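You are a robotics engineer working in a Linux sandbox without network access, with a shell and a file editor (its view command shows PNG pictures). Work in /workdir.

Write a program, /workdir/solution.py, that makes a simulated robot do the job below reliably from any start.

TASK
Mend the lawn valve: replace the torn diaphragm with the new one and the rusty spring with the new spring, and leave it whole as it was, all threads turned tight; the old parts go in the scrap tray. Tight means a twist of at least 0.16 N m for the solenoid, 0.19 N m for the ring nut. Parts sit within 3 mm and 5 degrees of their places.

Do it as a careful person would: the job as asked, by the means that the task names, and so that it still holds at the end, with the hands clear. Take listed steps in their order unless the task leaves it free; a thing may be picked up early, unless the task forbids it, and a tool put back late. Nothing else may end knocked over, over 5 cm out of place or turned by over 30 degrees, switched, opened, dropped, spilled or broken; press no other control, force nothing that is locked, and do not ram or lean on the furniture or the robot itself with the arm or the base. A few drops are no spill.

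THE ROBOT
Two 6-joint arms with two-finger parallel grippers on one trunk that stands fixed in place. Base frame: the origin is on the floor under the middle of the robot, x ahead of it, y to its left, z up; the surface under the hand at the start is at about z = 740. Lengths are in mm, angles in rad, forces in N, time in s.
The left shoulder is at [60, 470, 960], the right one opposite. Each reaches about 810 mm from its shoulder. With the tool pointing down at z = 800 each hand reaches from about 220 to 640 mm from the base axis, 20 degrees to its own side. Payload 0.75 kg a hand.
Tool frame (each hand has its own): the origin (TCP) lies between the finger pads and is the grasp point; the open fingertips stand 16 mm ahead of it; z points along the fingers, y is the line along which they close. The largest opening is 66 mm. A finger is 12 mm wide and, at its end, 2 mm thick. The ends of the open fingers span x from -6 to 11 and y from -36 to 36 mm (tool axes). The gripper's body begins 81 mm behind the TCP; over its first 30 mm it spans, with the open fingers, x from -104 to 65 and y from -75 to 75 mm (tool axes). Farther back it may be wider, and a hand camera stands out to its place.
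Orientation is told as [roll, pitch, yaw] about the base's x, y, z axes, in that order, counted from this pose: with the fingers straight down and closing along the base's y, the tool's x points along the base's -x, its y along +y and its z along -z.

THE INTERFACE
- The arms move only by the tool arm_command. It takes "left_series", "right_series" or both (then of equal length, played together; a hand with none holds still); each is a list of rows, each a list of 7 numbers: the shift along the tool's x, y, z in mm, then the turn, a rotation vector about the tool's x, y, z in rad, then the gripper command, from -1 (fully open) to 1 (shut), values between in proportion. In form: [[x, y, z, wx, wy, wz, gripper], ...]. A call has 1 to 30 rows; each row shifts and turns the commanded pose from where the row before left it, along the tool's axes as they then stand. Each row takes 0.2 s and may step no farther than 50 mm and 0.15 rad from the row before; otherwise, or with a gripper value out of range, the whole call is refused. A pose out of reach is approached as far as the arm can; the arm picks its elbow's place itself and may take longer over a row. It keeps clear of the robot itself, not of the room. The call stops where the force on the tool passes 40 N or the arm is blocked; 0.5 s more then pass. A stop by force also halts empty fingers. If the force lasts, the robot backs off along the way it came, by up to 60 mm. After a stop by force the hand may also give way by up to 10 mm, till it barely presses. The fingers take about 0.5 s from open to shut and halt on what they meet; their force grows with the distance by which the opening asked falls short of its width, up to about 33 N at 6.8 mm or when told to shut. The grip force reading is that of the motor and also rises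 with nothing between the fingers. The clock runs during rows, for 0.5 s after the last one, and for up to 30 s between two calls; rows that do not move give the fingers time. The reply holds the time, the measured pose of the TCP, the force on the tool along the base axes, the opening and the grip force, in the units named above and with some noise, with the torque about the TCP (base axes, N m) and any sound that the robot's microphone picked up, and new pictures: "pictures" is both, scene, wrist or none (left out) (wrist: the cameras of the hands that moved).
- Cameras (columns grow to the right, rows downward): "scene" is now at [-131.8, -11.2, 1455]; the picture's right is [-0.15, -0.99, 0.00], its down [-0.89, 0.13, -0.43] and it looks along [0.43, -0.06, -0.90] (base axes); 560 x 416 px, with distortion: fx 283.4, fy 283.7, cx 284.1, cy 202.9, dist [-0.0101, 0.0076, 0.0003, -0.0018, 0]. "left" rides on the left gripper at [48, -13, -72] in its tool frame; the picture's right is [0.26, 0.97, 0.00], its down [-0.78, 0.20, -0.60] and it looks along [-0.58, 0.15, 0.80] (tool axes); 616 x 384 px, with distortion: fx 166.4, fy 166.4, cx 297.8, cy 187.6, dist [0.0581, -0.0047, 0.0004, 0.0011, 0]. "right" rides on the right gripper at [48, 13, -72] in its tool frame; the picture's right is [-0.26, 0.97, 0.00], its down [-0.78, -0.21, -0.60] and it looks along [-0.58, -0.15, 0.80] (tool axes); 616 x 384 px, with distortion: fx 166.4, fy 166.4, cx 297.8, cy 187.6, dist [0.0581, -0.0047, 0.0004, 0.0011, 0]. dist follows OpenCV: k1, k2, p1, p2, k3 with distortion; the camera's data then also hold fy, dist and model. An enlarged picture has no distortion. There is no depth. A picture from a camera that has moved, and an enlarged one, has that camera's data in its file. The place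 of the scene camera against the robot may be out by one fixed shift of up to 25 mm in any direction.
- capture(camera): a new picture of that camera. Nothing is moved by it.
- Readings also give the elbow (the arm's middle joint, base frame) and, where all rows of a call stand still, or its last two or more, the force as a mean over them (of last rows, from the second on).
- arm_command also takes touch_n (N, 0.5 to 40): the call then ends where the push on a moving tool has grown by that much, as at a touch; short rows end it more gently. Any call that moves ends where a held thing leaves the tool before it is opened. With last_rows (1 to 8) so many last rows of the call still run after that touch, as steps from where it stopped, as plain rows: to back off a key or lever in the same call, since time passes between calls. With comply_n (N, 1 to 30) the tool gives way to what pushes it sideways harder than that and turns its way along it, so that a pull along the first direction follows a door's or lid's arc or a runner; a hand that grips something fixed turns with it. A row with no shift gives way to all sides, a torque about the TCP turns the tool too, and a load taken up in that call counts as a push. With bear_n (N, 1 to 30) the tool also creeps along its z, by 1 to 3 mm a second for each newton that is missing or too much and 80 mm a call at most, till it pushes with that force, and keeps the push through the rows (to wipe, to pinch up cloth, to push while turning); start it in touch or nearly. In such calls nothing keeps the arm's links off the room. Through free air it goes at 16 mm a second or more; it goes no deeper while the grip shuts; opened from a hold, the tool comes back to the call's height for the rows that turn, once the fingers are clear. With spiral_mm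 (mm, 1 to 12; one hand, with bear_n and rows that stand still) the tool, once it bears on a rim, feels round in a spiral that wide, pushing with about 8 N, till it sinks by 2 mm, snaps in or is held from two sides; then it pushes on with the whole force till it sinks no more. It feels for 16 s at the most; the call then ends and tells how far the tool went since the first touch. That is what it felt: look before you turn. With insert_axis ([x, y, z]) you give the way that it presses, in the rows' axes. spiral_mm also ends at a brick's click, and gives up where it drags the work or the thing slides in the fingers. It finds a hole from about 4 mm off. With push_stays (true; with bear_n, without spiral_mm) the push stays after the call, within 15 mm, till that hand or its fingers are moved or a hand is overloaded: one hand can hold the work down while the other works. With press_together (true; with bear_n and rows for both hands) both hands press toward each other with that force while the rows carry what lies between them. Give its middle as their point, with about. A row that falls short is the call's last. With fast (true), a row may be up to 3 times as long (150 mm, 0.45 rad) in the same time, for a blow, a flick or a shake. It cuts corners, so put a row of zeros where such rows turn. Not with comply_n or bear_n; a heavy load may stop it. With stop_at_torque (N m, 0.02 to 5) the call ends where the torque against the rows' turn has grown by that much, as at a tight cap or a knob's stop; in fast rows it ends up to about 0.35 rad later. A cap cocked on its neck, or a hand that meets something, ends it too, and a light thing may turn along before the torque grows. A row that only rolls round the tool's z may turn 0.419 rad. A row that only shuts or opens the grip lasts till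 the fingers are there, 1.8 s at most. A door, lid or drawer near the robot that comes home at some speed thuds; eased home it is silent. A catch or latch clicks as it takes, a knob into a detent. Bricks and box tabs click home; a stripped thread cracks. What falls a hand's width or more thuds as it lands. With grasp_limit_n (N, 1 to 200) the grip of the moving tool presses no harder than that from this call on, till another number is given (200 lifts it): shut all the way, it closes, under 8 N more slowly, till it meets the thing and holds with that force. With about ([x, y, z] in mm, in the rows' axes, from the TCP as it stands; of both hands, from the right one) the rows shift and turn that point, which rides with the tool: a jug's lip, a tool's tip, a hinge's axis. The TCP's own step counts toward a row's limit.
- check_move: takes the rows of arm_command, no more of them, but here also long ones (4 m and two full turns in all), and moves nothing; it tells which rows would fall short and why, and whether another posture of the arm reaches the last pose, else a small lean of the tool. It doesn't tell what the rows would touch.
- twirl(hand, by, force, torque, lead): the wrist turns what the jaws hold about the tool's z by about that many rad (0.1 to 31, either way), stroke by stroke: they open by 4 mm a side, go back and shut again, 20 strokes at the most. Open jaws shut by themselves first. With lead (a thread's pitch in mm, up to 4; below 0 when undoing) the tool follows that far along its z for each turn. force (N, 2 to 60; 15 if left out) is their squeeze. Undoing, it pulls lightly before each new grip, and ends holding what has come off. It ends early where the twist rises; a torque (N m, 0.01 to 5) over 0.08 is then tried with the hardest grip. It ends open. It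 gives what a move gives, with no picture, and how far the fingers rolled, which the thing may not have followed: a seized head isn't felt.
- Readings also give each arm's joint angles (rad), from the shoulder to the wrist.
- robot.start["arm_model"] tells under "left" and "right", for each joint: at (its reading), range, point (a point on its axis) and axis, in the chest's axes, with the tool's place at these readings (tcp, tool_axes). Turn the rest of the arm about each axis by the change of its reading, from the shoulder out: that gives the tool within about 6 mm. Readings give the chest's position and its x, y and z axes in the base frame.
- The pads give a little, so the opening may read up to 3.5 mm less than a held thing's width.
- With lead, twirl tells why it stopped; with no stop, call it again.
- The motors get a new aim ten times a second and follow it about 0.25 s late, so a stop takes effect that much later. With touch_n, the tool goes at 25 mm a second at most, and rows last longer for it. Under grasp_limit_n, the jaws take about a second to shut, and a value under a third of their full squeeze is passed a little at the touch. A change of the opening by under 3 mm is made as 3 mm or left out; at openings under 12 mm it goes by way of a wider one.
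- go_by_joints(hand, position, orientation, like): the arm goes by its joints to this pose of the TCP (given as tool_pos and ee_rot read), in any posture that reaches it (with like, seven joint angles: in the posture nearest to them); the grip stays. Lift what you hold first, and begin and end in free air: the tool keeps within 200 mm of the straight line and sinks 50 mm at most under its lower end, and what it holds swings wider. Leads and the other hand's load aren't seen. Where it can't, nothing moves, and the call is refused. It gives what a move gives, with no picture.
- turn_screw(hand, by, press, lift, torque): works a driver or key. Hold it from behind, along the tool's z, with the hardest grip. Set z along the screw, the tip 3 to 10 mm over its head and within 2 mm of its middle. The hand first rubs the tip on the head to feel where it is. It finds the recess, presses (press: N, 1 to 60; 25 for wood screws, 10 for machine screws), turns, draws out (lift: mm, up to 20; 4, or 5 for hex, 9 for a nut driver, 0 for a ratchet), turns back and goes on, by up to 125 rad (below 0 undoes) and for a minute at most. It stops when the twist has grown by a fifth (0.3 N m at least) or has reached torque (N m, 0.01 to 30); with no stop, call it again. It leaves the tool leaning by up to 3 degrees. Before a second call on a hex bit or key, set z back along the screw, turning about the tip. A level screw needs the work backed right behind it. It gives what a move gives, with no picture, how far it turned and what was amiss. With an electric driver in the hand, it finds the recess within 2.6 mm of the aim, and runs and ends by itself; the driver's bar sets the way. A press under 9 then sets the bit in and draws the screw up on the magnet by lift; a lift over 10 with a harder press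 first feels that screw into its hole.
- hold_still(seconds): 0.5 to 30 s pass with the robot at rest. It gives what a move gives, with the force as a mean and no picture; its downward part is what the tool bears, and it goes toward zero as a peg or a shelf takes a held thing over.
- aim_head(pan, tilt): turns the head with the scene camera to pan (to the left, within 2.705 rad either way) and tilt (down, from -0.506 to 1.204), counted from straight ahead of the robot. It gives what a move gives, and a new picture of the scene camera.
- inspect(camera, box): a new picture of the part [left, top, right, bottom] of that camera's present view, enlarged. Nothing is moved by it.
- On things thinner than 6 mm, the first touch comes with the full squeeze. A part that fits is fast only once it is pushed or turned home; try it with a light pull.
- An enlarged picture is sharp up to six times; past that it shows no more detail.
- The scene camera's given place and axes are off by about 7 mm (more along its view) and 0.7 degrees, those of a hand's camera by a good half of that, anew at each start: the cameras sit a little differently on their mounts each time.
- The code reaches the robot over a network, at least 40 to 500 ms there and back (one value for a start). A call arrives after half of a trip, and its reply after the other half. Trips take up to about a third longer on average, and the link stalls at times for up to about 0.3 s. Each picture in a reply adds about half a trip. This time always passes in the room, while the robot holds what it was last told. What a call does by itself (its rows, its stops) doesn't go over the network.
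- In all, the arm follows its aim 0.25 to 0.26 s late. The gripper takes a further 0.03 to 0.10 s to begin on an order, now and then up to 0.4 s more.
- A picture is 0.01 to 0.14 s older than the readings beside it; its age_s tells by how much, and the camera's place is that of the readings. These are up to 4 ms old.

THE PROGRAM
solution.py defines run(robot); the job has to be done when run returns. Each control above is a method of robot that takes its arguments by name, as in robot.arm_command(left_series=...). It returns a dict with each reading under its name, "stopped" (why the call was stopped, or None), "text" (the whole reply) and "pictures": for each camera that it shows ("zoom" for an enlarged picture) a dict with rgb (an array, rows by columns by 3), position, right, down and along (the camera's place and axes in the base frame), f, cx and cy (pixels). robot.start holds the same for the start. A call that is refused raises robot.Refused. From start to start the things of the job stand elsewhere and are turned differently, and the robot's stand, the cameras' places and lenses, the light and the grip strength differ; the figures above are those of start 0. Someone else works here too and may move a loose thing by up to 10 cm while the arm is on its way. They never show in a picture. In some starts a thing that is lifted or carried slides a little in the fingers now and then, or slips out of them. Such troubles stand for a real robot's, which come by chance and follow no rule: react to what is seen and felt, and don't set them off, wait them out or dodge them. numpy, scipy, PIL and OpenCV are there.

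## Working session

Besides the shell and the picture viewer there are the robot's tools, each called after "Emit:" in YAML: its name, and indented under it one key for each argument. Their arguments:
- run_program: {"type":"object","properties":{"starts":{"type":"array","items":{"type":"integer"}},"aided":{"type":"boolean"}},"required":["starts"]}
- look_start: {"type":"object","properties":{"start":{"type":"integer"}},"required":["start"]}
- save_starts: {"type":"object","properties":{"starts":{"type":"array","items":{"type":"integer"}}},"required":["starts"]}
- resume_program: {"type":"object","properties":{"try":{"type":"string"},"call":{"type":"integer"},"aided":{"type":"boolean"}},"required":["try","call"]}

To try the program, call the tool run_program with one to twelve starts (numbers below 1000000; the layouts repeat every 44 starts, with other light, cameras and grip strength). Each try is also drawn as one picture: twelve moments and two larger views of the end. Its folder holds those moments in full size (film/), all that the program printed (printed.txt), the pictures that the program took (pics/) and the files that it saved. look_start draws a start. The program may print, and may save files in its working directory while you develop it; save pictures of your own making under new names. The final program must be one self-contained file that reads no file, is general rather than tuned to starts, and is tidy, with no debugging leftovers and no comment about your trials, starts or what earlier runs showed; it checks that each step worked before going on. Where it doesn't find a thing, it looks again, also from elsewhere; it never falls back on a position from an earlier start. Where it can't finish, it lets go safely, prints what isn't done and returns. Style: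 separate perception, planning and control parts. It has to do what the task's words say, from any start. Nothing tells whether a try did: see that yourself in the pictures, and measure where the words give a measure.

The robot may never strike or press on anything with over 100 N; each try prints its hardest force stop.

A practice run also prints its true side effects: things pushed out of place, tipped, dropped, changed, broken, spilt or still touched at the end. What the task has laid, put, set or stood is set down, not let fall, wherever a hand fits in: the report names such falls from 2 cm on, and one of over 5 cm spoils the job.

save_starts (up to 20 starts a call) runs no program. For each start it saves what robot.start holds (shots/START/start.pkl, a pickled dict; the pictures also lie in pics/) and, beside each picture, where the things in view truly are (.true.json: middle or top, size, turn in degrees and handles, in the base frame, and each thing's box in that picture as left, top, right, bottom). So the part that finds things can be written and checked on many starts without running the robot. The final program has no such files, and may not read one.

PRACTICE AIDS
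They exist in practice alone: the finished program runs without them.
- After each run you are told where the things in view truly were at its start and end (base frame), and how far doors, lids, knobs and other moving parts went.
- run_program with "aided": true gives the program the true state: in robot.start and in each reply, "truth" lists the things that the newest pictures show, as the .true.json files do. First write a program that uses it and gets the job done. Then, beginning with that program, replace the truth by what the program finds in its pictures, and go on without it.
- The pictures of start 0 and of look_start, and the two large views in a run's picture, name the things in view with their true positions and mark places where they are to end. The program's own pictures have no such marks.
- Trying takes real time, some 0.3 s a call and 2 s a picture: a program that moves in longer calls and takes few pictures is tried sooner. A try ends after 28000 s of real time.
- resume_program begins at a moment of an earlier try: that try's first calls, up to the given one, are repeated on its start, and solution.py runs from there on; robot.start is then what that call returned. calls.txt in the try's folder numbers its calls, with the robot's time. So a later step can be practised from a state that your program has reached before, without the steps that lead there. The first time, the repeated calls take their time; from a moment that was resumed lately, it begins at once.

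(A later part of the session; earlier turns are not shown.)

```bash
cd /workdir && sed -n 1,330p src/g_job.py
```

```text
# ======================================================================== control: the job

NOMINAL_BENCH = 740.0
TRAVEL_HEIGHT = 190.0
ON_AXIS = PAD * [0, 0, 1]
# The twist to be read at the wrist (N m): well over what is asked, since the reading includes the joint's friction.
NUT_TORQUE = 0.6
SOLENOID_TORQUE = 0.38


class Job:
    def __init__(self, robot):
        self.link = Link(robot)
        self.head = Head(self.link)
        self.hands = [Hand(self.link, side) for side in ('left', 'right')]
        self.out = list(self.hands)       # the hands that are over the bench
        self.bench = self.worker = None

    @property
    def level(self):
        return self.bench.level if self.bench else NOMINAL_BENCH

    def other(self, hand):
        return self.hands[hand is self.hands[0]]

    def holder(self):
        return next((hand for hand in self.hands if hand.hold), None)

    # ---- getting about

    def rise(self, hand):
        here = hand.pose()
        if here.p[2] < self.level + TRAVEL_HEIGHT - 15:
            hand.move(Pose(at_height(here.p, self.level + TRAVEL_HEIGHT), here.R))

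    def go_home(self, hand):
        if hand in self.out:
            self.rise(hand)
            hand.move(hand.down(np.array([300, hand.shoulder[1], self.level + 260])), step=42)
            self.out.remove(hand)

    def travel(self, hand, tool, height=TRAVEL_HEIGHT):
        """Go over everything on the bench to above a pose."""
        self.go_home(self.other(hand))
        self.out = [hand]
        self.rise(hand)
        hand.move(Pose(at_height(tool.p, self.level + height), tool.R), step=30 if hand.hold else 42)

    def travel_toward(self, hand, place, height):
        """Go as near to above a place as the hand gets pointing down."""
        distance = np.clip(apart(place, hand.shoulder), 230, 555)
        self.travel(hand, hand.down(hand.shoulder + distance * heading(hand.bearing(place))), height)

    # ---- looking for things

    def look_round(self, hand, place):
        self.travel_toward(hand, place, 230)
        for angle in (0, 2.1, -2.1):
            hand.roll_to(angle)
            yield hand, [hand.look()]

    def lookouts(self, near=None):
        """Cameras, each with its pictures, from one viewpoint after another: near a place, from the head, then all over."""
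        if near is not None:
            hand = min(self.hands, key=lambda h: apart(near, h.shoulder) - 100 * (h in self.out))
            yield from self.look_round(hand, near)
        for hand in self.hands:
            self.go_home(hand)
        self.head.aim(0, 0.95)
        yield self.head, [self.head.look(corners([390, y, self.level], [240, 200, 0])) for y in (20, 400, -360)]
        for hand, side in zip(self.hands, (1, -1)):
            for x, y in ((250, 300), (270, 80), (450, 250), (330, 500)):
                yield from self.look_round(hand, np.array([x, y * side, 0]))

    def locate(self, part):
        """Make sure that it is known where a part is."""
        bench, near = self.bench, self.bench.hints.get(part)
        if part in bench.places or part in bench.inside or self.holder():
            return
        if near is not None and apart(near, bench.valve.p) < 90 and self.find_in_valve(part):
            return
        for eye, views in self.lookouts(near):
            for place in [p for p in patches(views, part, self.level) if not bench.is_taken(p, part)][:3 * len(views)]:
                if self.find_at(eye, part, Pose(place)):
                    return
        raise Lost(f'the {part.name} is nowhere to be seen')

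    def find_at(self, eye, part, guess):
        view = eye.look(corners(middle_of(part, guess), part.radius + 22))
        found = fit_part([view], part, guess, 18)
        pose = grounded(view, part, found.pose, self.level)
        if is_convincing(view, part, found) and not self.bench.is_taken(middle_of(part, pose), part):
            self.bench.places[part] = pose
        return part in self.bench.places

    def find_in_valve(self, part):
        """Look into the valve from two sides for a part that sits in its seat or lies awry on the valve."""
        hand = self.worker
        hand.opening = part.opening
        if hand not in self.out or apart(hand.pose().p, self.bench.valve.p) > 15:
            self.over_valve(part)
        hand.move(hover(self.at_valve(part, part.seat + 5), part), step=15)
        self.recheck_valve()
        seat = self.bench.in_valve(part.seat)
        views = self.two_looks(hand, part, seat, -np.copysign(1.6, hand.aim[5]))
        if fit_seated(views, part, seat).share > 0.4:
            self.bench.inside.append(part)
            return True
        found = fit_part(views, part, seat.shifted(UP * 8), 16)
        if found.share > 0.5:
            self.bench.places[part] = found.pose
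        return found.share > 0.5

    def find_tray(self):
        for _, views in self.lookouts(self.bench.tray and self.bench.tray.p):
            for view in views:
                for tray in oblongs(view, red, TRAY, self.level):
                    if view.sees(tray.at(corners(0, TRAY * [1, 1, 0]))).mean() > 0.7:
                        self.bench.tray = tray
                        return
        raise Trouble('the scrap tray is nowhere to be seen')

    def find_valve(self):
        for eye, views in self.lookouts(self.bench.valve.p):
            for guess in [guess for view in views for guess in oblongs(view, grey, PLATE, self.level)[:2]]:
                if apart(guess.p, self.bench.valve.p) < 220:
                    found = fit_plate(eye.look(guess.at(corners(0, PLATE + 20))), guess, 20)
                    if found.share > 0.6:
                        self.bench.valve = found.pose
                        return
        raise Trouble('the valve is nowhere to be seen')

    # ---- getting its bearings

    def whole_valve_from(self, eye, guesses):
        for guess in guesses:
            found = fit_whole_valve(eye.look(guess.at(corners(UP * 30, PLATE + [35, 35, 25]))), guess)
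            if found.share > 0.65 and found.pose.tilt < 0.2:
                return found.pose
        return None

    def valve_in_scene(self):
        for pan, tilt in ((0, 0.95), (0, 0.7), (0.4, 0.95), (-0.4, 0.95)):
            valve = self.whole_valve_from(self.head, oblongs(self.head.aim(pan, tilt), grey, PLATE, self.level)[:3])
            if valve:
                return valve
        raise Trouble('the valve is nowhere to be seen')

    def introduce(self, hand, guess):
        """Let a hand find its camera's mount from its fingers, and its tilt from the valve. Returns the valve as it sees it."""
        self.travel_toward(hand, guess.p, 230)
        calibrated = False
        for angle in (0, 0.8, -0.8, 1.6, -1.6):
            hand.roll_to(angle)
            calibrated = calibrated or hand.calibrate()
            valve = calibrated and (self.whole_valve_from(hand, [guess])
                                    or self.whole_valve_from(hand, oblongs(hand.look(), grey, PLATE, self.level)[:2]))
            if valve:
                seen = hand.pose().inverse() @ valve
                hand.level_by(valve.axis)
                return upright(hand.pose() @ seen)
        raise Trouble(f'the {hand.side} hand cannot make out ' + ('the valve' if calibrated else 'its fingers'))

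    def get_bearings(self):
        for hand in self.hands:
            self.go_home(hand)
        in_scene = guess = self.valve_in_scene()
        self.bench = None
        for hand in sorted(self.hands, key=lambda h: apart(h.shoulder, in_scene.p)):
            valve = self.introduce(hand, upright(guess))
            self.bench = self.bench or Bench(valve)
            guess = self.bench.valve
            hand.shift = hand.shift + guess.p - valve.p
            for angle in (0, 2.1, -2.1):
                hand.roll_to(angle)
                self.bench.note_bare(hand.look())
        self.head.shift = self.head.shift + guess.p - in_scene.p
        left, right = (apart(hand.shoulder, guess.p) for hand in self.hands)
        self.worker = self.hands[bool(left > UPRIGHT_REACH and right < left)]
        return True

    def sight_worker(self):
        """Refine the working hand's tilt and camera from two pictures of the valve taken half a turn apart."""
        hand, bench = self.worker, self.bench
        self.over_valve(BONNET)
        hand.move(self.at_valve(BONNET, VALVE_HEIGHT + 24 - BONNET.pinch, ON_AXIS))
        angle = np.clip(hand.aim[5] % np.pi, 0.45, 2.7)
        views = []
        for roll in sorted((angle, angle - np.pi), key=lambda a: abs(a - hand.aim[5])):
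            hand.roll_to(roll)
            views.append(hand.look(bench.valve.at(np.vstack([corners(0, PLATE + 8), UP * (VALVE_HEIGHT + 25)]))))
        plates = [fit_freely(view, plate_shape, bench.valve) for view in views]
        if min(plate.share for plate in plates) < 0.6:
            raise Trouble('the valve is not where it was')
        seen = views[0].tool.inverse() @ Pose((plates[0].pose.p + plates[1].pose.p) / 2, plates[0].pose.R)
        hand.level_by(plates[0].pose.axis + plates[1].pose.axis)
        views = [hand.place_view(view) for view in views]
        cap = fit(views, cap_shape, upright(views[0].tool @ seen), (4, 2, 0.8), 10, 1e-4)
        places = [fit_plate(view, cap.pose, 4).pose.p for view in views]
        middle = np.mean(places, 0)
        if cap.share < 0.6 or apart(middle, cap.pose.p) > 4:
            raise Trouble('the solenoid is not where it belongs')
        hand.sight_in(np.mean([view.tool.local(p) for view, p in zip(views, places)], 0),
                      np.mean([view.tool.local(middle) for view in views], 0))
        bench.valve = Pose(middle, cap.pose.R)

    def draw_near(self):
        """Slide the valve a little toward the working arm where that would have to stretch for it."""
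        hand = self.worker
        self.sight_worker()
        short = -hand.spare_reach(self.at_valve(NUT, NUT.seat, ON_AXIS))
        if short > -5:
            self.grip_to_turn(NUT, 0.0)
            before = hand.pose().at(ON_AXIS)
            hand.draw(-heading(hand.bearing(before)) * min(short + 20, 36), ON_AXIS)
            self.bench.valve = self.bench.valve.shifted((hand.pose().at(ON_AXIS) - before) * [1, 1, 0])
            hand.grip(OPEN)
            self.sight_worker()
        return True

    def take_stock(self):
        self.find_tray()
        for part in SPARES:
            self.locate(part)
        return True

    # ---- at the valve

    def at_valve(self, part, height, pad=PAD):
        """The working hand's pose with the part, held or to be gripped, upright at this height on the valve's axis."""
        hand, valve = self.worker, self.bench.in_valve(height)
        if hand.hold:
            return Pose(valve.p, valve.R @ turn(UP * across_pipe(hand, valve))) @ hand.hold.pose.inverse()
        return gripping(part, valve, across_pipe(hand, valve), pad=pad)

    def see_valve(self, reach=5):
        """Look at the valve's plate from where the working hand is; tells whether it is still about there."""
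        hand = self.worker
        view = hand.look(self.bench.valve.at(corners(0, PLATE + reach + 4)))
        if hand.hold:
            view.blockers += hulls_of(hand.hold.part, view.tool @ hand.hold.pose)
        found = fit_plate(view, self.bench.valve, reach)
        if found.share > 0.6:
            self.bench.valve = found.pose
        return found.share > 0.6

    def recheck_valve(self):
        if not self.see_valve():
            raise Trouble('the valve is not where it was')

    def over_valve(self, part):
        for _ in range(3):
            self.travel(self.worker, self.at_valve(part, 0))
            if self.see_valve(10):
                return
            self.find_valve()
        raise Trouble('the valve cannot be made out from above')

    def close_in(self, part, angle=None):
        """Bring the open fingers round a part that sits in the valve; one that is to be turned, with the wrist at an angle.

        The empty hand only turns above the part, where the fingers cannot catch on its ribs."""
        hand, pad, clear = self.worker, PAD if angle is None else ON_AXIS, part.height - part.pinch + 9
        if hand.opening == 0:
            hand.grip(part.opening)
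            hand.move(hand.pose().shifted(UP * (clear + 11)), step=15)
            hand.roll_to(hand.joints_for(self.at_valve(part, part.seat, pad))[5])
        else:
            hand.opening = part.opening
            self.over_valve(part)
            hand.move(self.at_valve(part, part.seat + clear + 11, pad))
        self.recheck_valve()
        tool = self.at_valve(part, part.seat, pad)
        if angle is not None:
            tool = tool @ rolled(hand.joints_for(tool)[5] - angle)
            hand.roll_to(angle)
        hand.settle(tool.shifted(UP * clear), 1.0, 2.5, pad)
        hand.settle(tool, 0.9, 1.7, pad)

    def squeeze(self, hand, part, force=None):
        if abs(hand.grip(0, force or part.force) - part.width) > 3.5:
            width = hand.width
            hand.grip(part.opening)
            raise Trouble(f'the fingers closed to {width:.0f} mm, not on the {part.name}')

    def take_out(self, part):
        hand, bench = self.worker, self.bench
        self.close_in(part)
        bench.forget(part, bench.valve.p)
        self.squeeze(hand, part)
        self.note_hold(hand, part, bench.in_valve(part.seat))
        here = hand.pose()
        for rise in np.arange(10, part.entry - part.seat + 20, 10):
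            hand.move(here.shifted(UP * rise), step=12)
            if hand.pose().p[2] - here.p[2] < rise - 14:
                hand.move(here, step=12)
                self.let_go(hand)
                bench.forget(part, bench.valve.p)
                bench.undone -= 4 * (part is BONNET)
                raise Trouble(f'the {part.name} does not come out')
        self.rise(hand)
        self.check_hold(hand)

    def grip_to_turn(self, part, angle):
        self.close_in(part, angle)
        self.squeeze(self.worker, part)

    def turn_nut(self, action, *arguments, **options):
        """Let the hand that grips the nut do a turning action, and count how far it turns."""
        before = self.worker.joints()[5]
        result = action(*arguments, **options)
        self.bench.undone += self.worker.joints()[5] - before
        return result

    def unscrew_nut(self):
        hand, bench = self.worker, self.bench
        while bench.undone < NUT_THREAD + 1.5:
            self.grip_to_turn(bench.nut, -hand.ROLL_END)
            if not self.turn_nut(hand.roll, -2 * hand.ROLL_END, may_stop=True, stop_at_torque=0.8):
                raise Trouble('the ring nut sticks')
        hand.grip(OPEN)
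        self.rise(hand)

    def insert(self, part):
        hand = self.worker
        self.over_valve(part)
        self.check_hold(hand)
        for offset in ((0, 0), (0, 0), (1.5, 0), (-1.5, 0), (0, 1.5), (0, -1.5)):
```

```bash
cd /workdir && sed -n 331,640p src/g_job.py; cat dev/dbg.py dev/r0.py dev/off.py dev/sub.py
```

```text
            hand.move(self.at_valve(part, part.entry + 16), step=20)
            self.check_hold(hand)
            self.recheck_valve()
            if not is_straight(hand.hold):
                return
            foot, aside = hand.hold.pose.p, np.r_[offset, 0]
            hand.settle(self.at_valve(part, part.entry + 4).shifted(aside), 0.6, 2.0, foot)
            if hand.lower(self.at_valve(part, part.seat - 1).shifted(aside), foot, steer=7) < 4:
                self.let_go(hand)
                self.bench.forget(part, self.bench.valve.p)
                return
        raise Trouble(f'the {part.name} does not go in')

    # ---- picking up and setting down

    def note_hold(self, hand, part, pose):
        """The fingers have closed on a part that had this pose, and so have centred and straightened it between them."""
        local = hand.pose().inverse() @ pose
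        axis, pinch = unit(local.axis * [1, 0, 1]), local.at(UP * part.pinch) * [1, 0, 1]
        if axis[2] > 0 and part in SPRINGS:
            axis, pinch = -axis, local.at(UP * (part.height - part.pinch)) * [1, 0, 1]
        self.bench.forget(part, pose.p)
        hand.hold = Hold(part, Pose(pinch - axis * part.pinch, np.column_stack([np.cross([0, 1, 0], axis), [0, 1, 0], axis])))

    def check_hold(self, hand):
        part, held = hand.hold
        view = hand.look((hand.pose() @ held).at(corners(UP * part.height / 2, [part.radius + 5] * 2 + [part.height / 2 + 5])))
        found = fit_held(view, part, held, hand.width)
        if found.share > 0.5:
            hand.hold = Hold(part, found.pose)

    def two_looks(self, hand, part, pose, roll):
        box = corners(middle_of(part, pose), [part.radius + 14] * 2 + [part.height / 2 + 5])
        views = [hand.look(box)]
        if roll:
            hand.roll(-roll)
            views.append(hand.look(box))
        return views

    def best_grasp(self, hand, part, options):
        self.go_home(self.other(hand))
        for _, tool in options[:12]:
            if hand.can_take(Pose(at_height(tool.p, self.level + TRAVEL_HEIGHT), tool.R), hover(tool, part), tool):
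                return tool
        return None

    def side_look(self, hand, part, tool):
        """A roll from which the hand, over a grasp, gets a second view of the part."""
        above = hover(tool, part)
        for roll in (1.6, -1.6, 0.9, -0.9):
            aside = above @ rolled(roll)
            if (abs(hand.joints_for(above)[5] - roll) < hand.ROLL_END
                    and np.isfinite(crowding(aside, part.opening, self.bench.obstacles(part), self.level))
                    and not DECK.hides((aside @ hand.mount).p, corners(tool.at(PAD), 0.6 * part.radius)).any()
                    and hand.can_take(above, aside)):
                return roll
        return 0

    def pick(self, part, liked):
        """Pick up a loose part, with the liked hand unless the other holds it much better.

        Where the part turns out to lie otherwise than was thought, only its place is put right."""
        bench, pose = self.bench, self.bench.places[part]
        options = {hand: grasps(hand, bench, part, pose) for hand in self.hands}
        able = sorted((hand for hand in self.hands if options[hand]),
                      key=lambda hand: options[hand][0][0] + (hand is not liked) * (1.2 if liked is self.worker else 9))
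        hand, tool = next(((h, t) for h in able for t in [self.best_grasp(h, part, options[h])] if t), (None, None))
        bench.forget(part, pose.p)
        if not tool:
            raise Trouble(f'neither hand can get at the {part.name}')
        hand.opening = part.opening
        if hand not in self.out or apart(hand.pose().p, hover(tool, part).p) > 40:
            self.travel(hand, hover(tool, part))
        roll = self.side_look(hand, part, tool)
        hand.move(hover(tool, part) @ rolled(roll), step=20)
        views = self.two_looks(hand, part, pose, roll)
        found = fit_part(views, part, pose, 16)
        if found.share < 0.5 or not has_colour(views[0], part, found.pose):
            return
        shift = middle_of(part, found.pose) - middle_of(part, pose)
        axis = found.pose.axis * (np.sign(found.pose.axis @ pose.axis) if part in SPRINGS else 1)
        if norm(shift) > 6 or angle_between(axis, pose.axis) > 0.12:
            bench.places[part] = found.pose
            return
        tool = Pose(middle_of(part, found.pose), swing(pose.axis, axis)) @ tool.shifted(-middle_of(part, pose))
        hand.settle(tool.shifted(-tool.axis * (part.height - part.pinch + 9)), 1.5, 2.5)
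        hand.settle(tool, 0.8, 1.3)
        self.squeeze(hand, part)
        self.note_hold(hand, part, found.pose)
        hand.move(hand.pose().shifted(UP * 30), step=12)
        self.rise(hand)
        self.check_hold(hand)

    def take(self, part, liked):
        if part in self.bench.inside:
            self.take_out(part)
        else:
            self.pick(part, liked)

    def let_go(self, hand):
        part, held = hand.hold
        self.bench.places[part], hand.hold = hand.pose() @ held, None
        hand.grip(part.opening)
        hand.move(hand.pose().shifted(UP * (part.height - part.pinch + 12)), step=12)

    def release_for(self, hand, place):
        self.go_home(self.other(hand))
        for tool in releases(hand, self.bench, place)[:4]:
            if hand.can_take(Pose(at_height(tool.p, self.level + TRAVEL_HEIGHT), tool.R), tool):
                return tool
        return None

    def set_down(self, hand, places, doubt):
        """Stand the held part at the first of the places that the hand gets at.

        It feels for the ground up to doubt mm under where that should be."""
        part = hand.hold.part
        place, tool = next(((p, t) for p in places for t in [self.release_for(hand, p)] if t), (None, None))
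        if not tool:
            raise Trouble(f'there is no place in reach for the {part.name}')
        self.bench.spoilt.append(place)
        stood = upright(tool @ hand.hold.pose)
        self.travel(hand, tool)
        hand.move(tool.shifted(UP * 35))
        self.check_hold(hand)
        tool, foot = stood @ hand.hold.pose.inverse(), hand.hold.pose.p
        hand.settle(tool.shifted(UP * 11), 3, 2.5, foot)
        hand.lower(tool.shifted(-UP * doubt), foot)
        self.let_go(hand)
        self.bench.places[part] = Pose(at_height(self.bench.places[part].p, place[2]))
        self.bench.spoilt.pop()

    def put_aside(self, hand, fetcher):
        self.set_down(hand, free_places(self.bench, hand.hold.part, hand, fetcher, self.other(hand))[:8], 9)

    def put_in_tray(self, hand):
        part = hand.hold.part
        self.find_tray()
        self.set_down(hand, tray_places(self.bench, hand), 3)
        self.look_again(hand, part)

    def look_again(self, hand, part):
        """See whether a part and the tray are where they are thought to be."""
        pose = self.bench.places[part]
        self.find_tray()
        self.bench.forget(part, pose.p)
        if hand in self.out:
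            self.find_at(hand, part, pose)

    # ---- the steps: each does the next thing that is needed, and tells whether it is complete

    def open_valve(self):
        self.locate(BONNET)
        place = self.bench.places.get(BONNET)
        if place and apart(place.p, self.bench.valve.p) > 75:
            return True
        if self.holder():
            self.put_aside(self.holder(), self.worker)
        elif BONNET in self.bench.inside and self.bench.undone < NUT_THREAD + 1.5:
            self.unscrew_nut()
        else:
            self.take(BONNET, self.worker)
        return False

    def scrap(self, part):
        self.locate(part)
        place, hand = self.bench.places.get(part), self.holder()
        if place and self.bench.in_tray(middle_of(part, place), 0.8 * part.radius):
            return True
        nearest = min(self.hands, key=lambda h: apart(h.shoulder, self.bench.tray.p))
        if not hand:
            self.take(part, nearest)
        elif hand is nearest:
            self.put_in_tray(hand)
        else:
            self.put_aside(hand, nearest)
        return False

    def put_in(self, part):
        self.locate(part)
        hand = self.holder()
        if part in self.bench.inside:
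            self.bench.undone = NUT_THREAD
            return True
        if not hand:
            self.take(part, self.worker)
        elif hand is self.worker and is_straight(hand.hold):
            self.insert(part)
        else:
            self.put_aside(hand, self.worker)
        return False

    def screw_down_nut(self):
        hand, bench, tight = self.worker, self.bench, False
        while not tight and bench.undone > -9:
            self.grip_to_turn(bench.nut, hand.ROLL_END)
            hand.move(hand.pose().shifted(-UP * 3), step=10)
            easy = min(bench.undone - 1.2, hand.aim[5] + hand.ROLL_END)
            free = easy <= 0 or self.turn_nut(hand.roll, easy, 0.3, may_stop=True, stop_at_torque=0.25)
            if not free or hand.aim[5] > 0.1 - hand.ROLL_END:
                tight = self.turn_nut(hand.screw_home, NUT_TORQUE, 0.025)
        hand.grip(OPEN)
        self.rise(hand)
        if not tight:
            bench.undone = NUT_THREAD
            raise Trouble('the ring nut does not take its thread')
        if bench.undone > 3:
            self.unscrew_nut()
            bench.undone = NUT_THREAD
            raise Trouble('the ring nut binds before it is down')
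        return True

    def tighten_solenoid(self):
        hand = self.worker
        for angle in (1.0, hand.ROLL_END, hand.ROLL_END):
            self.grip_to_turn(BONNET, angle)
            if hand.screw_home(SOLENOID_TORQUE, 0.007):
                hand.grip(BONNET.opening)
                self.rise(hand)
                return True
        raise Trouble('the solenoid does not get tight')

    def check_valve(self):
        self.bench.forget(BONNET, self.bench.valve.p)
        self.find_in_valve(BONNET)
        if BONNET not in self.bench.inside:
            raise Trouble('the bonnet is not seen to sit right')
        return True

    def clear_hands(self):
        for hand in self.hands:
            self.go_home(hand)
        return True

    def steps(self):
        return [
            ('find the valve', self.get_bearings),
            ('find the spares and the scrap tray', self.take_stock),
            ('bring the valve within easy reach', self.draw_near),
            ('take off the ring nut and the bonnet', self.open_valve),
            ('scrap the rusty spring', self.scrap, OLD_SPRING),
            ('scrap the torn diaphragm', self.scrap, OLD_DIAPHRAGM),
            ('put in the new diaphragm', self.put_in, NEW_DIAPHRAGM),
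            ('put in the new spring', self.put_in, NEW_SPRING),
            ('put the bonnet back', self.put_in, BONNET),
            ('screw the ring nut tight', self.screw_down_nut),
            ('turn the solenoid tight', self.tighten_solenoid),
            ('check the closed valve', self.check_valve),
            ('take the hands away', self.clear_hands),
        ]

    # ---- when things go wrong

    def back_off(self):
        for hand in list(self.out):
            if not hand.hold and hand.opening == 0:
                hand.grip(min(hand.width + 16, OPEN))
            self.rise(hand)
            hand.rebase()

    def see_through(self, step, *arguments):
        """Repeat a step till it is complete, backing off after each trouble."""
        troubles, shaken = [], False
        for _ in range(24):
            try:
                if shaken:
                    self.back_off()
                shaken = False
                if step(*arguments):
                    return
            except (Trouble, self.link.robot.Refused) as trouble:
                if isinstance(trouble, Slip):
                    self.bench.forget(trouble.part, trouble.place)
                troubles, shaken = troubles + [trouble], True
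                if len(troubles) > 4 or sum(isinstance(t, Lost) for t in troubles) > 1:
                    raise
                print(f'Trying again: {trouble}.')
        raise Trouble('it does not come to an end')

    def give_up(self):
        """Set down what is held, where there is room for it, and take the hands away."""
        for action in (self.back_off, self.empty_hands, self.empty_hands, self.back_off, self.clear_hands):
            with suppress(Trouble, self.link.robot.Refused):
                action()

    def empty_hands(self):
        if self.holder():
            self.put_aside(self.holder(), self.holder())

    def do_all(self):
        """Work through the steps; returns those that are not done. A lost old part does not hold up the mending."""
        steps, not_done = self.steps(), []
        for number, (name, step, *arguments) in enumerate(steps):
            try:
                self.see_through(step, *arguments)
            except (Trouble, self.link.robot.Refused) as trouble:
                not_done.append(f'{name} ({trouble})')
                if not (isinstance(trouble, Lost) and step == self.scrap):
                    self.give_up()
                    return not_done + [later for later, *_ in steps[number + 1:-1]]
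        return not_done


def run(robot):
    not_done = Job(robot).do_all()
    print('Not done: ' + '; '.join(not_done) + '.' if not_done else 'The valve is mended and the old parts are in the scrap tray.')


# ---- development hooks
import pickle as _pk, os as _os, time as _time, traceback as _tb
from PIL import Image as _Im
np.set_printoptions(precision=1, suppress=True, linewidth=200)
class DBG: n=0; real=0; link=None; job=None; T={}; keep=True; depth=0; handled=set()
def say(*a):
    with open('log.txt','a') as f: print('[%4d %4.0f]'%(DBG.n, DBG.link.readings['time'] if DBG.link else 0)+' '*DBG.depth, *a, file=f)
_call=Link.call
def _c(self,name,**kw):
    DBG.link=self; DBG.n+=1
    DBG.real+=name!='check_move'
    try: r=_call(self,name,**kw)
    except Exception as e: say('REFUSED',name,str(e)[:200]); raise
    if r.get('stopped'): say('STOPPED',name,r['stopped'])
    for l in r.get('text','').split('\n'):
        if 'heard' in l: say('SOUND',l)
    if name=='check_move' and 'every row is in reach' not in r: say('check_move:',r['text'][r['text'].find('('):][:70].replace('\n',' '))
    for t in r.get('truth',[]) or []:
        if 'centre' in t:
            k=t['name']
            if k=='diffuser': continue
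            o=DBG.T.get(k); job=DBG.job
            if o and job and job.bench and norm(np.subtract(o['centre'],t['centre'])[:2])>6 and k not in DBG.handled and k not in ('solenoid','ring nut'): say('MOVED',k,o['centre'],t['centre'],'last seen at',o['n'])
            DBG.handled.discard(k); t=dict(t,n=DBG.n); DBG.T[k]=t
    if DBG.job and DBG.job.holder(): DBG.handled.add({'bonnet':'valve bonnet'}.get(DBG.job.holder().hold.part.name,DBG.job.holder().hold.part.name))
    return r
Link.call=_c
def T(name):
    t=DBG.T.get({'bonnet':'valve bonnet','valve':'lawn valve body'}.get(name,name))
    return 'T%s y%s t%s'%([int(x) for x in t['centre']],t.get('yaw'),t.get('tilt')) if t else ''
def tl(axis): return np.degrees(turn_vector(swing(UP,axis))[:2])
def state(h,tag=''):
    p=h.pose(); say(tag,h.side,p.p,'tilt',tl(-p.axis),'w',h.width,h.reading('grip_force'),'F',np.array(h.reading('contact_force')),'M',h.reading('moment'),'lag',((h.aim-h.joints())*1000).round().astype(int),'q6 %.2f'%h.joints()[5])
def keep(view,name,items=(),scale=1):
    if not DBG.keep: return
    im=view.rgb.copy()
    for shape,pose in items:
        for p in trace(view,shape,pose)[1]: cv2.circle(im,tuple(np.round(p*16).astype(int)),14,(255,0,255),-1,cv2.LINE_AA,4)
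    name=name.replace(' ','_'); k=0
    while _os.path.exists(f'z_{DBG.n:04d}_{name}{k}.jpg'): k+=1
    _Im.fromarray(im).save(f'z_{DBG.n:04d}_{name}{k}.jpg',quality=88)
    _pk.dump(dict(rgb=cv2.imencode('.jpg',view.rgb,[1,95])[1],cam=(view.camera.p,view.camera.R),K=view.matrix,dist=view.dist,tool=(view.tool.p,view.tool.R) if hasattr(view,'tool') else None,blockers=[(b.normals,b.offsets) for b in view.blockers],poses=[(p.p,p.R) for s,p in items]),open(f'z_{DBG.n:04d}_{name}{k}.pkl','wb'))
def _wrapf(name,after):
    f=globals()[name]
    def g(*a,**k):
        r=f(*a,**k); after(r,*a,**k); return r
    globals()[name]=g
def _fp(r,views,part,guess,reach):
    say('fit_part',part.name,len(views),middle_of(part,r.pose),'d',middle_of(part,r.pose)-middle_of(part,guess),'tilt',tl(r.pose.axis),'share %.2f'%r.share,r.count,T(part.name))
    for v in views: keep(v,part.name,[(part.shape,r.pose),(part.shape,guess)][:1])
def _fh(r,view,part,held,width):
    say('fit_held',part.name,'pinch',r.pose.at(UP*part.pinch),'d',r.pose.at(UP*part.pinch)-held.at(UP*part.pinch),'lean %.1f was %.1f'%tuple(np.degrees(np.arctan2(p.axis[0],-p.axis[2])) for p in (r.pose,held)),'share %.2f'%r.share,r.count,'w',width,T(part.name))
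    keep(view,'held_'+part.name,[(squashed(part.shape,(width+.9)/STEM_WIDTH) if part in DIAPHRAGMS else part.shape,view.tool@r.pose)])
def _fl(r,view,guess,reach):
    say('plate',r.pose.p,'d',(r.pose.p-guess.p)[:2],'yaw %.1f'%np.degrees(r.pose.yaw),'share %.2f'%r.share,r.count,T('valve'))
    if r.share<0.75: keep(view,'plate',[(plate_shape,r.pose)])
def _fw(r,view,guess):
    say('whole',r.pose.p,'tilt',tl(r.pose.axis),'share %.2f'%r.share,T('valve'))
    if r.share<0.75: keep(view,'whole',[(whole_valve_shape,r.pose)])
def _pl(r,bench,part,*h):
    say('places',part.name,[p[:2].astype(int).tolist() for p in r[:4]])
    im=np.dstack([bench.bare*200]*3).astype(np.uint8)
    for k,p in enumerate(r[:4]): cv2.circle(im,(int((p[1]+760)/4),int((p[0]-120)/4)),6-k,(255,0,0),-1)
    _Im.fromarray(im[::-1,::-1]).save(f'z_{DBG.n:04d}_places.png')
_wrapf('fit_part',_fp); _wrapf('fit_held',_fh); _wrapf('fit_plate',_fl); _wrapf('fit_whole_valve',_fw); _wrapf('free_places',_pl)
def _wrapm(cls,name,after=None,quiet=False):
    f=getattr(cls,name)
    def g(self,*a,**k):
        if not quiet: say('>',name,*[getattr(x,'name',getattr(x,'side','')) for x in a])
        n=DBG.n; DBG.depth+=not quiet
        try: r=f(self,*a,**k)
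        except Trouble as e:
            if not getattr(e,'said',0): e.said=1; say('TROUBLE in',name,e)
            raise
        finally: DBG.depth-=not quiet
        if after: after(self,r,DBG.n-n,*a,**k)
        return r
    setattr(cls,name,g)
for _n in ('find_in_valve','find_tray','find_valve','introduce','take_out','insert','pick','set_down','unscrew_nut','lookouts'): _wrapm(Job,_n)
def _fs(r,views,part,seat):
    say('seated',part.name,'miss',middle_of(part,r.pose)-middle_of(part,seat),'share %.2f'%r.share,r.count,T(part.name),T('valve'))
    for v in views: keep(v,'seated_'+part.name,[(STEMS.get(part,part.shape),r.pose)])
_wrapf('fit_seated',_fs)
_wrapm(Hand,'screw_home',lambda s,r,n,*a: say('screw_home',r,n,'calls Mz',s.reading('moment')[2],'w',s.width,'q6 %.2f'%s.aim[5],'undone before %.2f'%DBG.job.bench.undone),True)
_wrapm(Job,'screw_down_nut',lambda s,r,n: say('nut down, undone %.2f'%s.bench.undone),True)
_wrapm(Job,'sight_worker',lambda s,r,n: say('sighted',s.bench.valve.p,'twist',np.degrees(s.worker.twist),'mount',s.worker.mount.p,np.degrees(turn_vector(s.worker.mount.R@s.worker.nominal_mount.R.T)),'dist %.0f'%apart(s.worker.shoulder,s.bench.valve.p)),True)
_wrapm(Job,'squeeze',lambda s,r,n,h,*a,**k: state(h,'gripped'),True)
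_wrapm(Job,'best_grasp',lambda s,r,n,h,part,o: say('grasp',h.side,r and (r.p,'tilt',tl(-r.axis),'roll %.1f'%wrap(r.yaw-h.down(r.p).yaw)),'cost %.2f'%o[0][0],n,'checks'),True)
_wrapm(Hand,'lower',lambda s,r,n,pose,point,**k: (say('lowered short %.1f in %d calls, off'%(r,n),(s.pose().at(point)-pose.at(point))[:2]),state(s)),True)
_wrapm(Hand,'draw',lambda s,r,n,by,pt: state(s,'drawn by %s in %d'%(by,n)),True)
_wrapm(Hand,'settle',lambda s,r,n,*a,**k: n>8 and say('settle took',n),True)
def snapshot(job,tag):
    nm=lambda p:p.name; P=lambda p:p and (p.p,p.R); b=job.bench
    st=dict(hands=[dict(twist=h.twist,shift=h.shift,mount=P(h.mount),aim=h.aim,way=h.way,opening=h.opening,bias=h.camera_bias,hold=h.hold and (h.hold.part.name,P(h.hold.pose))) for h in job.hands],
      out=[h.side for h in job.out],worker=job.worker.side,head=(job.head.shift,job.head.picture),valve=P(b.valve),tray=P(b.tray),inside=[p.name for p in b.inside],places={k.name:P(v) for k,v in b.places.items()},hints={k.name:v for k,v in b.hints.items()},undone=b.undone,bare=(b.looks,b.sightings,b.redness),n=DBG.n,start=DBG.start)
    _pk.dump(st,open(f'stash_{tag}.pkl','wb')); say('=== stash',tag,'at call',DBG.n)
def restore(robot,run,tag):
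    st=_pk.load(open(f'/workdir/runs/{run}/stash_{tag}.pkl','rb')); DBG.start=st['start']; now=robot.start
    class R: start=st['start']
    job=Job(R); job.link.robot=robot; job.link.readings=now; DBG.link=job.link; DBG.n=st['n']
    parts={p.name:p for p in (NUT,BONNET,*SPRINGS,*DIAPHRAGMS)}
    for h,d in zip(job.hands,st['hands']):
        h.twist,h.shift,h.mount,h.aim,h.way,h.opening,h.camera_bias=d['twist'],d['shift'],Pose(*d['mount']),d['aim'],d['way'],d['opening'],d['bias']
        h.hold=d['hold'] and Hold(parts[d['hold'][0]],Pose(*d['hold'][1]))
    job.out=[h for h in job.hands if h.side in st['out']]; job.worker=[h for h in job.hands if h.side==st['worker']][0]
    job.head.shift,job.head.picture=st['head']; b=job.bench=Bench(Pose(*st['valve'])); b.tray=st['tray'] and Pose(*st['tray'])
    b.inside=[parts[n] for n in st['inside']]; b.places={parts[k]:Pose(*v) for k,v in st['places'].items()}; b.looks,b.sightings,b.redness=st['bare']; b.hints={parts[k]:v for k,v in st['hints'].items()}; b.undone=st['undone']
    return job
def play(job,first=0,last=99):
    DBG.job=job
    try:
        for k,(name,action,*args) in enumerate(job.steps()):
            if first<=k<=last:
                say('#### step',k,name); job.see_through(action,*args); snapshot(job,k+1)
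        print('steps done at %.0f s, %d calls'%(job.link.readings['time'],DBG.n)); return True
    except Exception as e:
        say(_tb.format_exc()[-700:]); print('FAILED step',k,name,repr(e)[:150]); return False
def fresh(robot):
    DBG.start={k:v for k,v in robot.start.items()}; job=Job(robot); DBG.link=job.link; return job
def peek(job,tag,save=None,names=('ring nut','bonnet','valve')):
    h=job.worker; r=job.link.call('capture',camera=h.side); p=h.pose()
    say(tag,p.p,'w',h.width,'F',np.array(h.reading('contact_force')),'M',h.reading('moment'),'q6 %.3f'%h.joints()[5],'lag %.0f'%(1000*(h.aim-h.joints())[5]),*[T(n) for n in names])
    if save: _Im.fromarray(r['pictures'][h.side]['rgb']).save(save+'.png')
def run(robot):
    play(fresh(robot))
import glob,pickle,sys,os
exec(''.join(open(f).read() for f in sorted(glob.glob('/workdir/src/*.py'))))
exec(open('/workdir/dev/viz.py').read())
def load(f):
    if not os.path.exists(f): f=glob.glob('/workdir/runs/'+f+'*.pkl')[0]
    d=pickle.load(open(f,'rb')); K=d['K']
    if d['rgb'].ndim<3: d['rgb']=cv2.imdecode(d['rgb'],1)
    v=View(dict(rgb=d['rgb'],f=K[0,0],fy=K[1,1],cx=K[0,2],cy=K[1,2],dist=d['dist']),Pose(*d['cam']))
    v.blockers=[Hull(*b) for b in d['blockers']]; v.tool=Pose(*d['tool']) if d['tool'] else None; v.poses=[Pose(*p) for p in d['poses']]
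    return v
def ring_scan(views,poses,rs,zs,top=12,side=0):
    S=np.zeros((len(rs),len(zs)))
    for v,P in zip(views,poses):
        for i,r in enumerate(rs):
            for j,z in enumerate(zs):
                pts,px,n,c=trace(v,lambda eye: ring_edge(r,z,ANY,72,eye,side),P)
                if len(px)<8: continue
                d=np.linalg.norm(v.sample(px+0.8*n)-v.sample(px-0.8*n),axis=1); S[i,j]+=np.mean(np.tanh(d/25))/len(views)
    from scipy.ndimage import maximum_filter
    pk=np.argwhere((S==maximum_filter(S,5))); pk=sorted(pk,key=lambda k:-S[tuple(k)])[:top]
    return [(round(float(rs[i]),2),round(float(zs[j]),2),round(float(S[i,j]),2)) for i,j in pk]
def sub(f,a,b,n=1):
    s=open(f).read(); assert a in s,(f,a); open(f,'w').write(s.replace(a,b,n))
def between(f,a,b,new):
    s=open(f).read(); i=s.index(a); j=s.index(b,i) if b else len(s); open(f,'w').write(s[:i]+new+s[j:])
A,B,C,D,E,F,G=['/workdir/src/'+n for n in ('a_geometry.py','b_fit.py','c_shapes.py','d_find.py','e_control.py','f_plan.py','g_job.py')]
DBGF='/workdir/dev/dbg.py'
```

```bash
cd /workdir && grep -v "orange plug" runs/039_start26/log.txt | awk '/step 6/{f=1} f' | cut -c1-220 | head -70
```

```text
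[ 205  263] #### step 6 put in the new diaphragm
[ 205  263] > pick new diaphragm right
[ 207  266]  grasp left (array([318.9, 276.5, 770.4]), 'tilt', array([ 0.4, -0.3]), 'roll 0.0') cost 0.01 2 checks
[ 213  274]  fit_part new diaphragm 2 [315.8 275.7 761.9] d [-1.5 -2.1  5.5] tilt [-0.5 -0.2] share 0.68 254 T[317, 274, 758] y-38.0 t0
[ 213  274] > pick new diaphragm right
[ 214  274]  grasp left (array([317.2, 274.4, 775.9]), 'tilt', array([-0.5, -0.2]), 'roll -0.1') cost 0.02 1 checks
[ 219  282]  fit_part new diaphragm 2 [315.4 275.4 762.3] d [-0.4 -0.2  0.4] tilt [-0.4 -0. ] share 0.67 260 T[317, 274, 758] y-38.0 t0
[ 224  290]  gripped left [316.7 273.2 775.1] tilt [-0.9  0.1] w 11.5 11.0 F [0.4 0.4 0.2] M [0.04, -0.05, 0.04] lag [ 2 -7  5 22  1 16] q6 -0.13
[ 227  293]  fit_held new diaphragm pinch [ 2.8 -0.  10.3] d [ 0.2 -0.   0.5] lean -0.8 was -0.3 share 0.97 87 w 11.5 T[316, 276, 916] y-37.0 t0
[ 227  293] places new diaphragm [[280, 52]]
[ 227  293] > set_down left  
[ 231  297]  fit_held new diaphragm pinch [ 2.8  0.  10.5] d [-0.   0.   0.2] lean -0.6 was -0.8 share 1.00 87 w 11.5 T[284, 44, 785] y-84.0 t1
[ 240  306]  lowered short 8.7 in 8 calls, off [ 0.3 -0.2]
[ 240  306]   left [280.2  49.3 764.9] tilt [-1.  -0.1] w 11.5 11.5 F [ 0.1 -0.5  5.9] M [-0.06, -0.07, 0.01] lag [-5  6  9 -6  3 -3] q6 -0.50
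[ 242  309] > pick new diaphragm right
[ 245  315]  grasp right (array([280.3,  53.8, 765.7]), 'tilt', array([0., 0.]), 'roll 0.4') cost 0.05 3 checks
[ 251  325]  fit_part new diaphragm 2 [278.4  52.2 750.8] d [-1.9  0.4 -0.9] tilt [ 0.1 -0.4] share 0.79 261 T[278, 50, 750] y-84.0 t0
[ 266  340]  settle took 13
[ 267  343]  gripped right [277.7  54.5 765.3] tilt [-0.  -0.2] w 11.5 13.3 F [1.7 3.4 0.6] M [-0.05, -0.05, -0.02] lag [  1 -24  35   6 -17  -1] q6 0.39
[ 270  346]  fit_held new diaphragm pinch [ 1.8  0.1 11.8] d [-0.5  0.1  0.3] lean 0.6 was 0.1 share 0.93 86 w 11.3 T[278, 47, 920] y-84.0 t2
[ 270  346] > insert new diaphragm
[ 272  348]  plate [356.9 -48.3 742.2] d [ 0.5 -1.1] yaw 22.4 share 1.00 82 T[357, -49, 775] y-153.0 t0
[ 273  348]  fit_held new diaphragm pinch [ 1.9  0.1 11.3] d [ 0.1 -0.  -0.5] lean 0.2 was 0.6 share 0.88 86 w 11.3 T[356, -48, 918] y-62.0 t0
[ 275  351]  fit_held new diaphragm pinch [4.8 1.2 6.9] d [ 2.9  1.1 -4.4] lean -0.6 was 0.2 share 0.57 95 w 11.3 T[356, -48, 840] y-62.0 t1
[ 276  351]  plate [356.2 -47.5 742.2] d [-0.6  0.9] yaw 22.5 share 1.00 63 T[357, -49, 775] y-153.0 t0
[ 285  361]  lowered short 9.3 in 6 calls, off [ 1.2 -0.4]
[ 285  361]   right [356.5 -43.1 829.9] tilt [ 0.7 -0.7] w 11.5 13.4 F [-2.7 -2.5  3.3] M [-0.04, 0.09, -0.05] lag [ -1  -3  19  -2 -14  -2] q6 1.00
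[ 287  362]  fit_held new diaphragm pinch [7.4 2.6 2.7] d [ 2.6  1.4 -4.2] lean -2.3 was -0.6 share 0.58 95 w 11.5 T[357, -47, 830] y-57.0 t13
[ 288  362]  plate [356.2 -47.3 742.2] d [-0.1  0.1] yaw 22.5 share 1.00 60 T[357, -49, 775] y-153.0 t0
[ 296  370]  lowered short 14.2 in 4 calls, off [ 0.3 -1. ]
[ 296  370]   right [356.  -40.6 830.9] tilt [ 2.3 -0.3] w 11.5 13.3 F [-1.4  0.5  4.3] M [0.19, -0.07, 0.01] lag [-6 -1 21  1 -1  6] q6 1.01
[ 298  372]  fit_held new diaphragm pinch [7.9 2.5 0.9] d [ 0.5 -0.2 -1.8] lean -4.0 was -2.3 share 0.67 97 w 11.5 T[355, -45, 824] y-56.0 t15
[ 299  372]  plate [355.4 -47.6 742.2] d [-0.7 -0.3] yaw 22.5 share 1.00 59 T[357, -49, 775] y-153.0 t0
[ 311  384]  lowered short 15.2 in 5 calls, off [-1.2 -4.6]
[ 311  384]   right [355.  -43.8 830.2] tilt [3.1 0.6] w 11.5 13.4 F [ 0.4 -0.6 -3.9] M [0.1, -0.04, 0.04] lag [ -6   8  28  -5 -30  -6] q6 1.04
[ 313  386]  fit_held new diaphragm pinch [ 7.4  2.6 -0.5] d [-0.5  0.1 -1.4] lean -4.7 was -4.0 share 0.27 96 w 11.5 T[357, -37, 842] y-52.0 t15
[ 314  386]  plate [354.4 -47.4 742.2] d [-1.1  0.2] yaw 22.6 share 1.00 61 T[357, -49, 775] y-153.0 t0
[ 332  404]  TROUBLE in settle the right hand did not get within [ 0.  -1.2 -5.3] mm of its place
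[ 334  406] > insert new diaphragm
[ 336  407]  plate [355.4 -48.9 742.2] d [ 1.  -1.5] yaw 22.5 share 0.99 73 T[357, -49, 775] y-153.0 t0
[ 337  407]  fit_held new diaphragm pinch [6.2 2.  1.1] d [-1.7 -0.4  0.2] lean -2.2 was -4.0 share 0.29 94 w 11.5 T[353, -42, 911] y-52.0 t13
[ 339  410]  fit_held new diaphragm pinch [ 8.5  2.6 -1.7] d [ 0.6  0.1 -2.6] lean -8.7 was -4.0 share 0.46 90 w 11.5 T[354, -42, 831] y-52.0 t14
[ 340  410]  plate [355.  -47.6 742.2] d [-0.4  1.4] yaw 22.6 share 1.00 60 T[357, -49, 775] y-153.0 t0
[ 345  415]  lowered short 15.0 in 4 calls, off [0.6 0.3]
[ 345  415]   right [354.8 -39.2 830.2] tilt [4.3 0.1] w 11.5 13.0 F [-6.2 -6.5  4.4] M [0.06, -0.12, -0.04] lag [-5 -6 -6  4 -5  3] q6 1.03
[ 347  416]  fit_held new diaphragm pinch [10.2  2.4 -2.6] d [ 2.3 -0.1 -3.5] lean -7.3 was -4.0 share 0.47 93 w 11.5 T[354, -43, 826] y-52.0 t14
[ 348  416]  plate [355.4 -47.4 742.2] d [0.4 0.2] yaw 22.5 share 1.00 58 T[357, -49, 775] y-153.0 t0
[ 354  423]  lowered short 14.4 in 4 calls, off [ 0.6 -0.1]
[ 354  423]   right [355.2 -39.4 829.6] tilt [4.3 0.4] w 11.5 13.2 F [-0.3 -1.2  5.3] M [0.05, -0.15, 0.09] lag [-4 -4 -8  1  2  0] q6 1.03
[ 356  424]  fit_held new diaphragm pinch [ 8.7  2.8 -2.8] d [ 0.9  0.3 -3.7] lean -7.0 was -4.0 share 0.68 93 w 11.5 T[356, -44, 825] y-51.0 t14
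[ 357  424]  plate [355.4 -47.4 742.2] d [ 0.1 -0. ] yaw 22.5 share 1.00 56 T[357, -49, 775] y-153.0 t0
[ 366  434]  STOPPED arm_command stopped in row 1 (right hand): the force on the tool passed its limit at 40 N (the readings are from after the stop); the commanded pose is now the measured one
[ 366  434]  TROUBLE in settle the right arm was stopped: stopped in row 1 (right hand): the force on the tool passed its limit at 40 N (the readings are from after the stop); the commanded pose is now the measured one
[ 368  437] > insert new diaphragm
[ 370  438]  plate [354.4 -49.  742.2] d [-1.1 -1.5] yaw 22.5 share 0.99 67 T[357, -49, 775] y-153.0 t0
[ 371  438]  fit_held new diaphragm pinch [ 5.8  2.7 -1.7] d [-2.9 -0.1  1.1] lean -8.1 was -7.0 share 0.36 86 w 11.8 T[354, -39, 912] y-54.0 t9
[ 373  440]  fit_held new diaphragm pinch [ 8.9  2.9 -5.2] d [ 0.2  0.1 -2.4] lean -9.2 was -7.0 share 0.34 89 w 11.8 T[353, -39, 830] y-54.0 t10
[ 374  440]  plate [354.1 -47.9 742.2] d [-0.2  1.1] yaw 22.6 share 0.95 56 T[357, -49, 775] y-153.0 t0
[ 392  459]  STOPPED arm_command stopped in row 1 (right hand): the force on the tool passed its limit at 40 N (the readings are from after the stop); the commanded pose is now the measured one
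[ 392  459]  TROUBLE in settle the right arm was stopped: stopped in row 1 (right hand): the force on the tool passed its limit at 40 N (the readings are from after the stop); the commanded pose is now the measured one
[ 394  462] > insert new diaphragm
[ 396  463]  plate [354.9 -49.3 742.2] d [ 0.8 -1.4] yaw 22.5 share 0.97 67 T[357, -49, 775] y-153.0 t0
[ 397  463]  fit_held new diaphragm pinch [ 6.   3.  -2.6] d [-2.7  0.2  0.2] lean -8.6 was -7.0 share 0.25 85 w 11.8 T[348, -40, 908] y-49.0 t10
[ 399  465]  fit_held new diaphragm pinch [ 7.2  3.7 -4.5] d [-1.5  0.9 -1.7] lean -8.6 was -7.0 share 0.31 85 w 11.8 T[356, -37, 833] y-49.0 t12
[ 400  465]  plate [354.  -47.4 742.2] d [-0.9  1.9] yaw 22.5 share 0.95 56 T[357, -49, 775] y-153.0 t0
[ 412  478]  STOPPED arm_command stopped in row 1 (right hand): the force on the tool passed its limit at 40 N (the readings are from after the stop); the commanded pose is now the measured one
[ 412  478]  TROUBLE in settle the right arm was stopped: stopped in row 1 (right hand): the force on the tool passed its limit at 40 N (the readings are from after the stop); the commanded pose is now the measured one
[ 414  481] > insert new diaphragm
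[ 416  482]  plate [354.4 -49.1 742.2] d [ 0.4 -1.7] yaw 22.5 share 0.97 67 T[357, -49, 775] y-153.0 t0
[ 417  482]  fit_held new diaphragm pinch [ 7.1  2.7 -3.4] d [-1.6 -0.  -0.6] lean -8.2 was -7.0 share 0.22 86 w 11.5 T[351, -40, 912] y-48.0 t11
```

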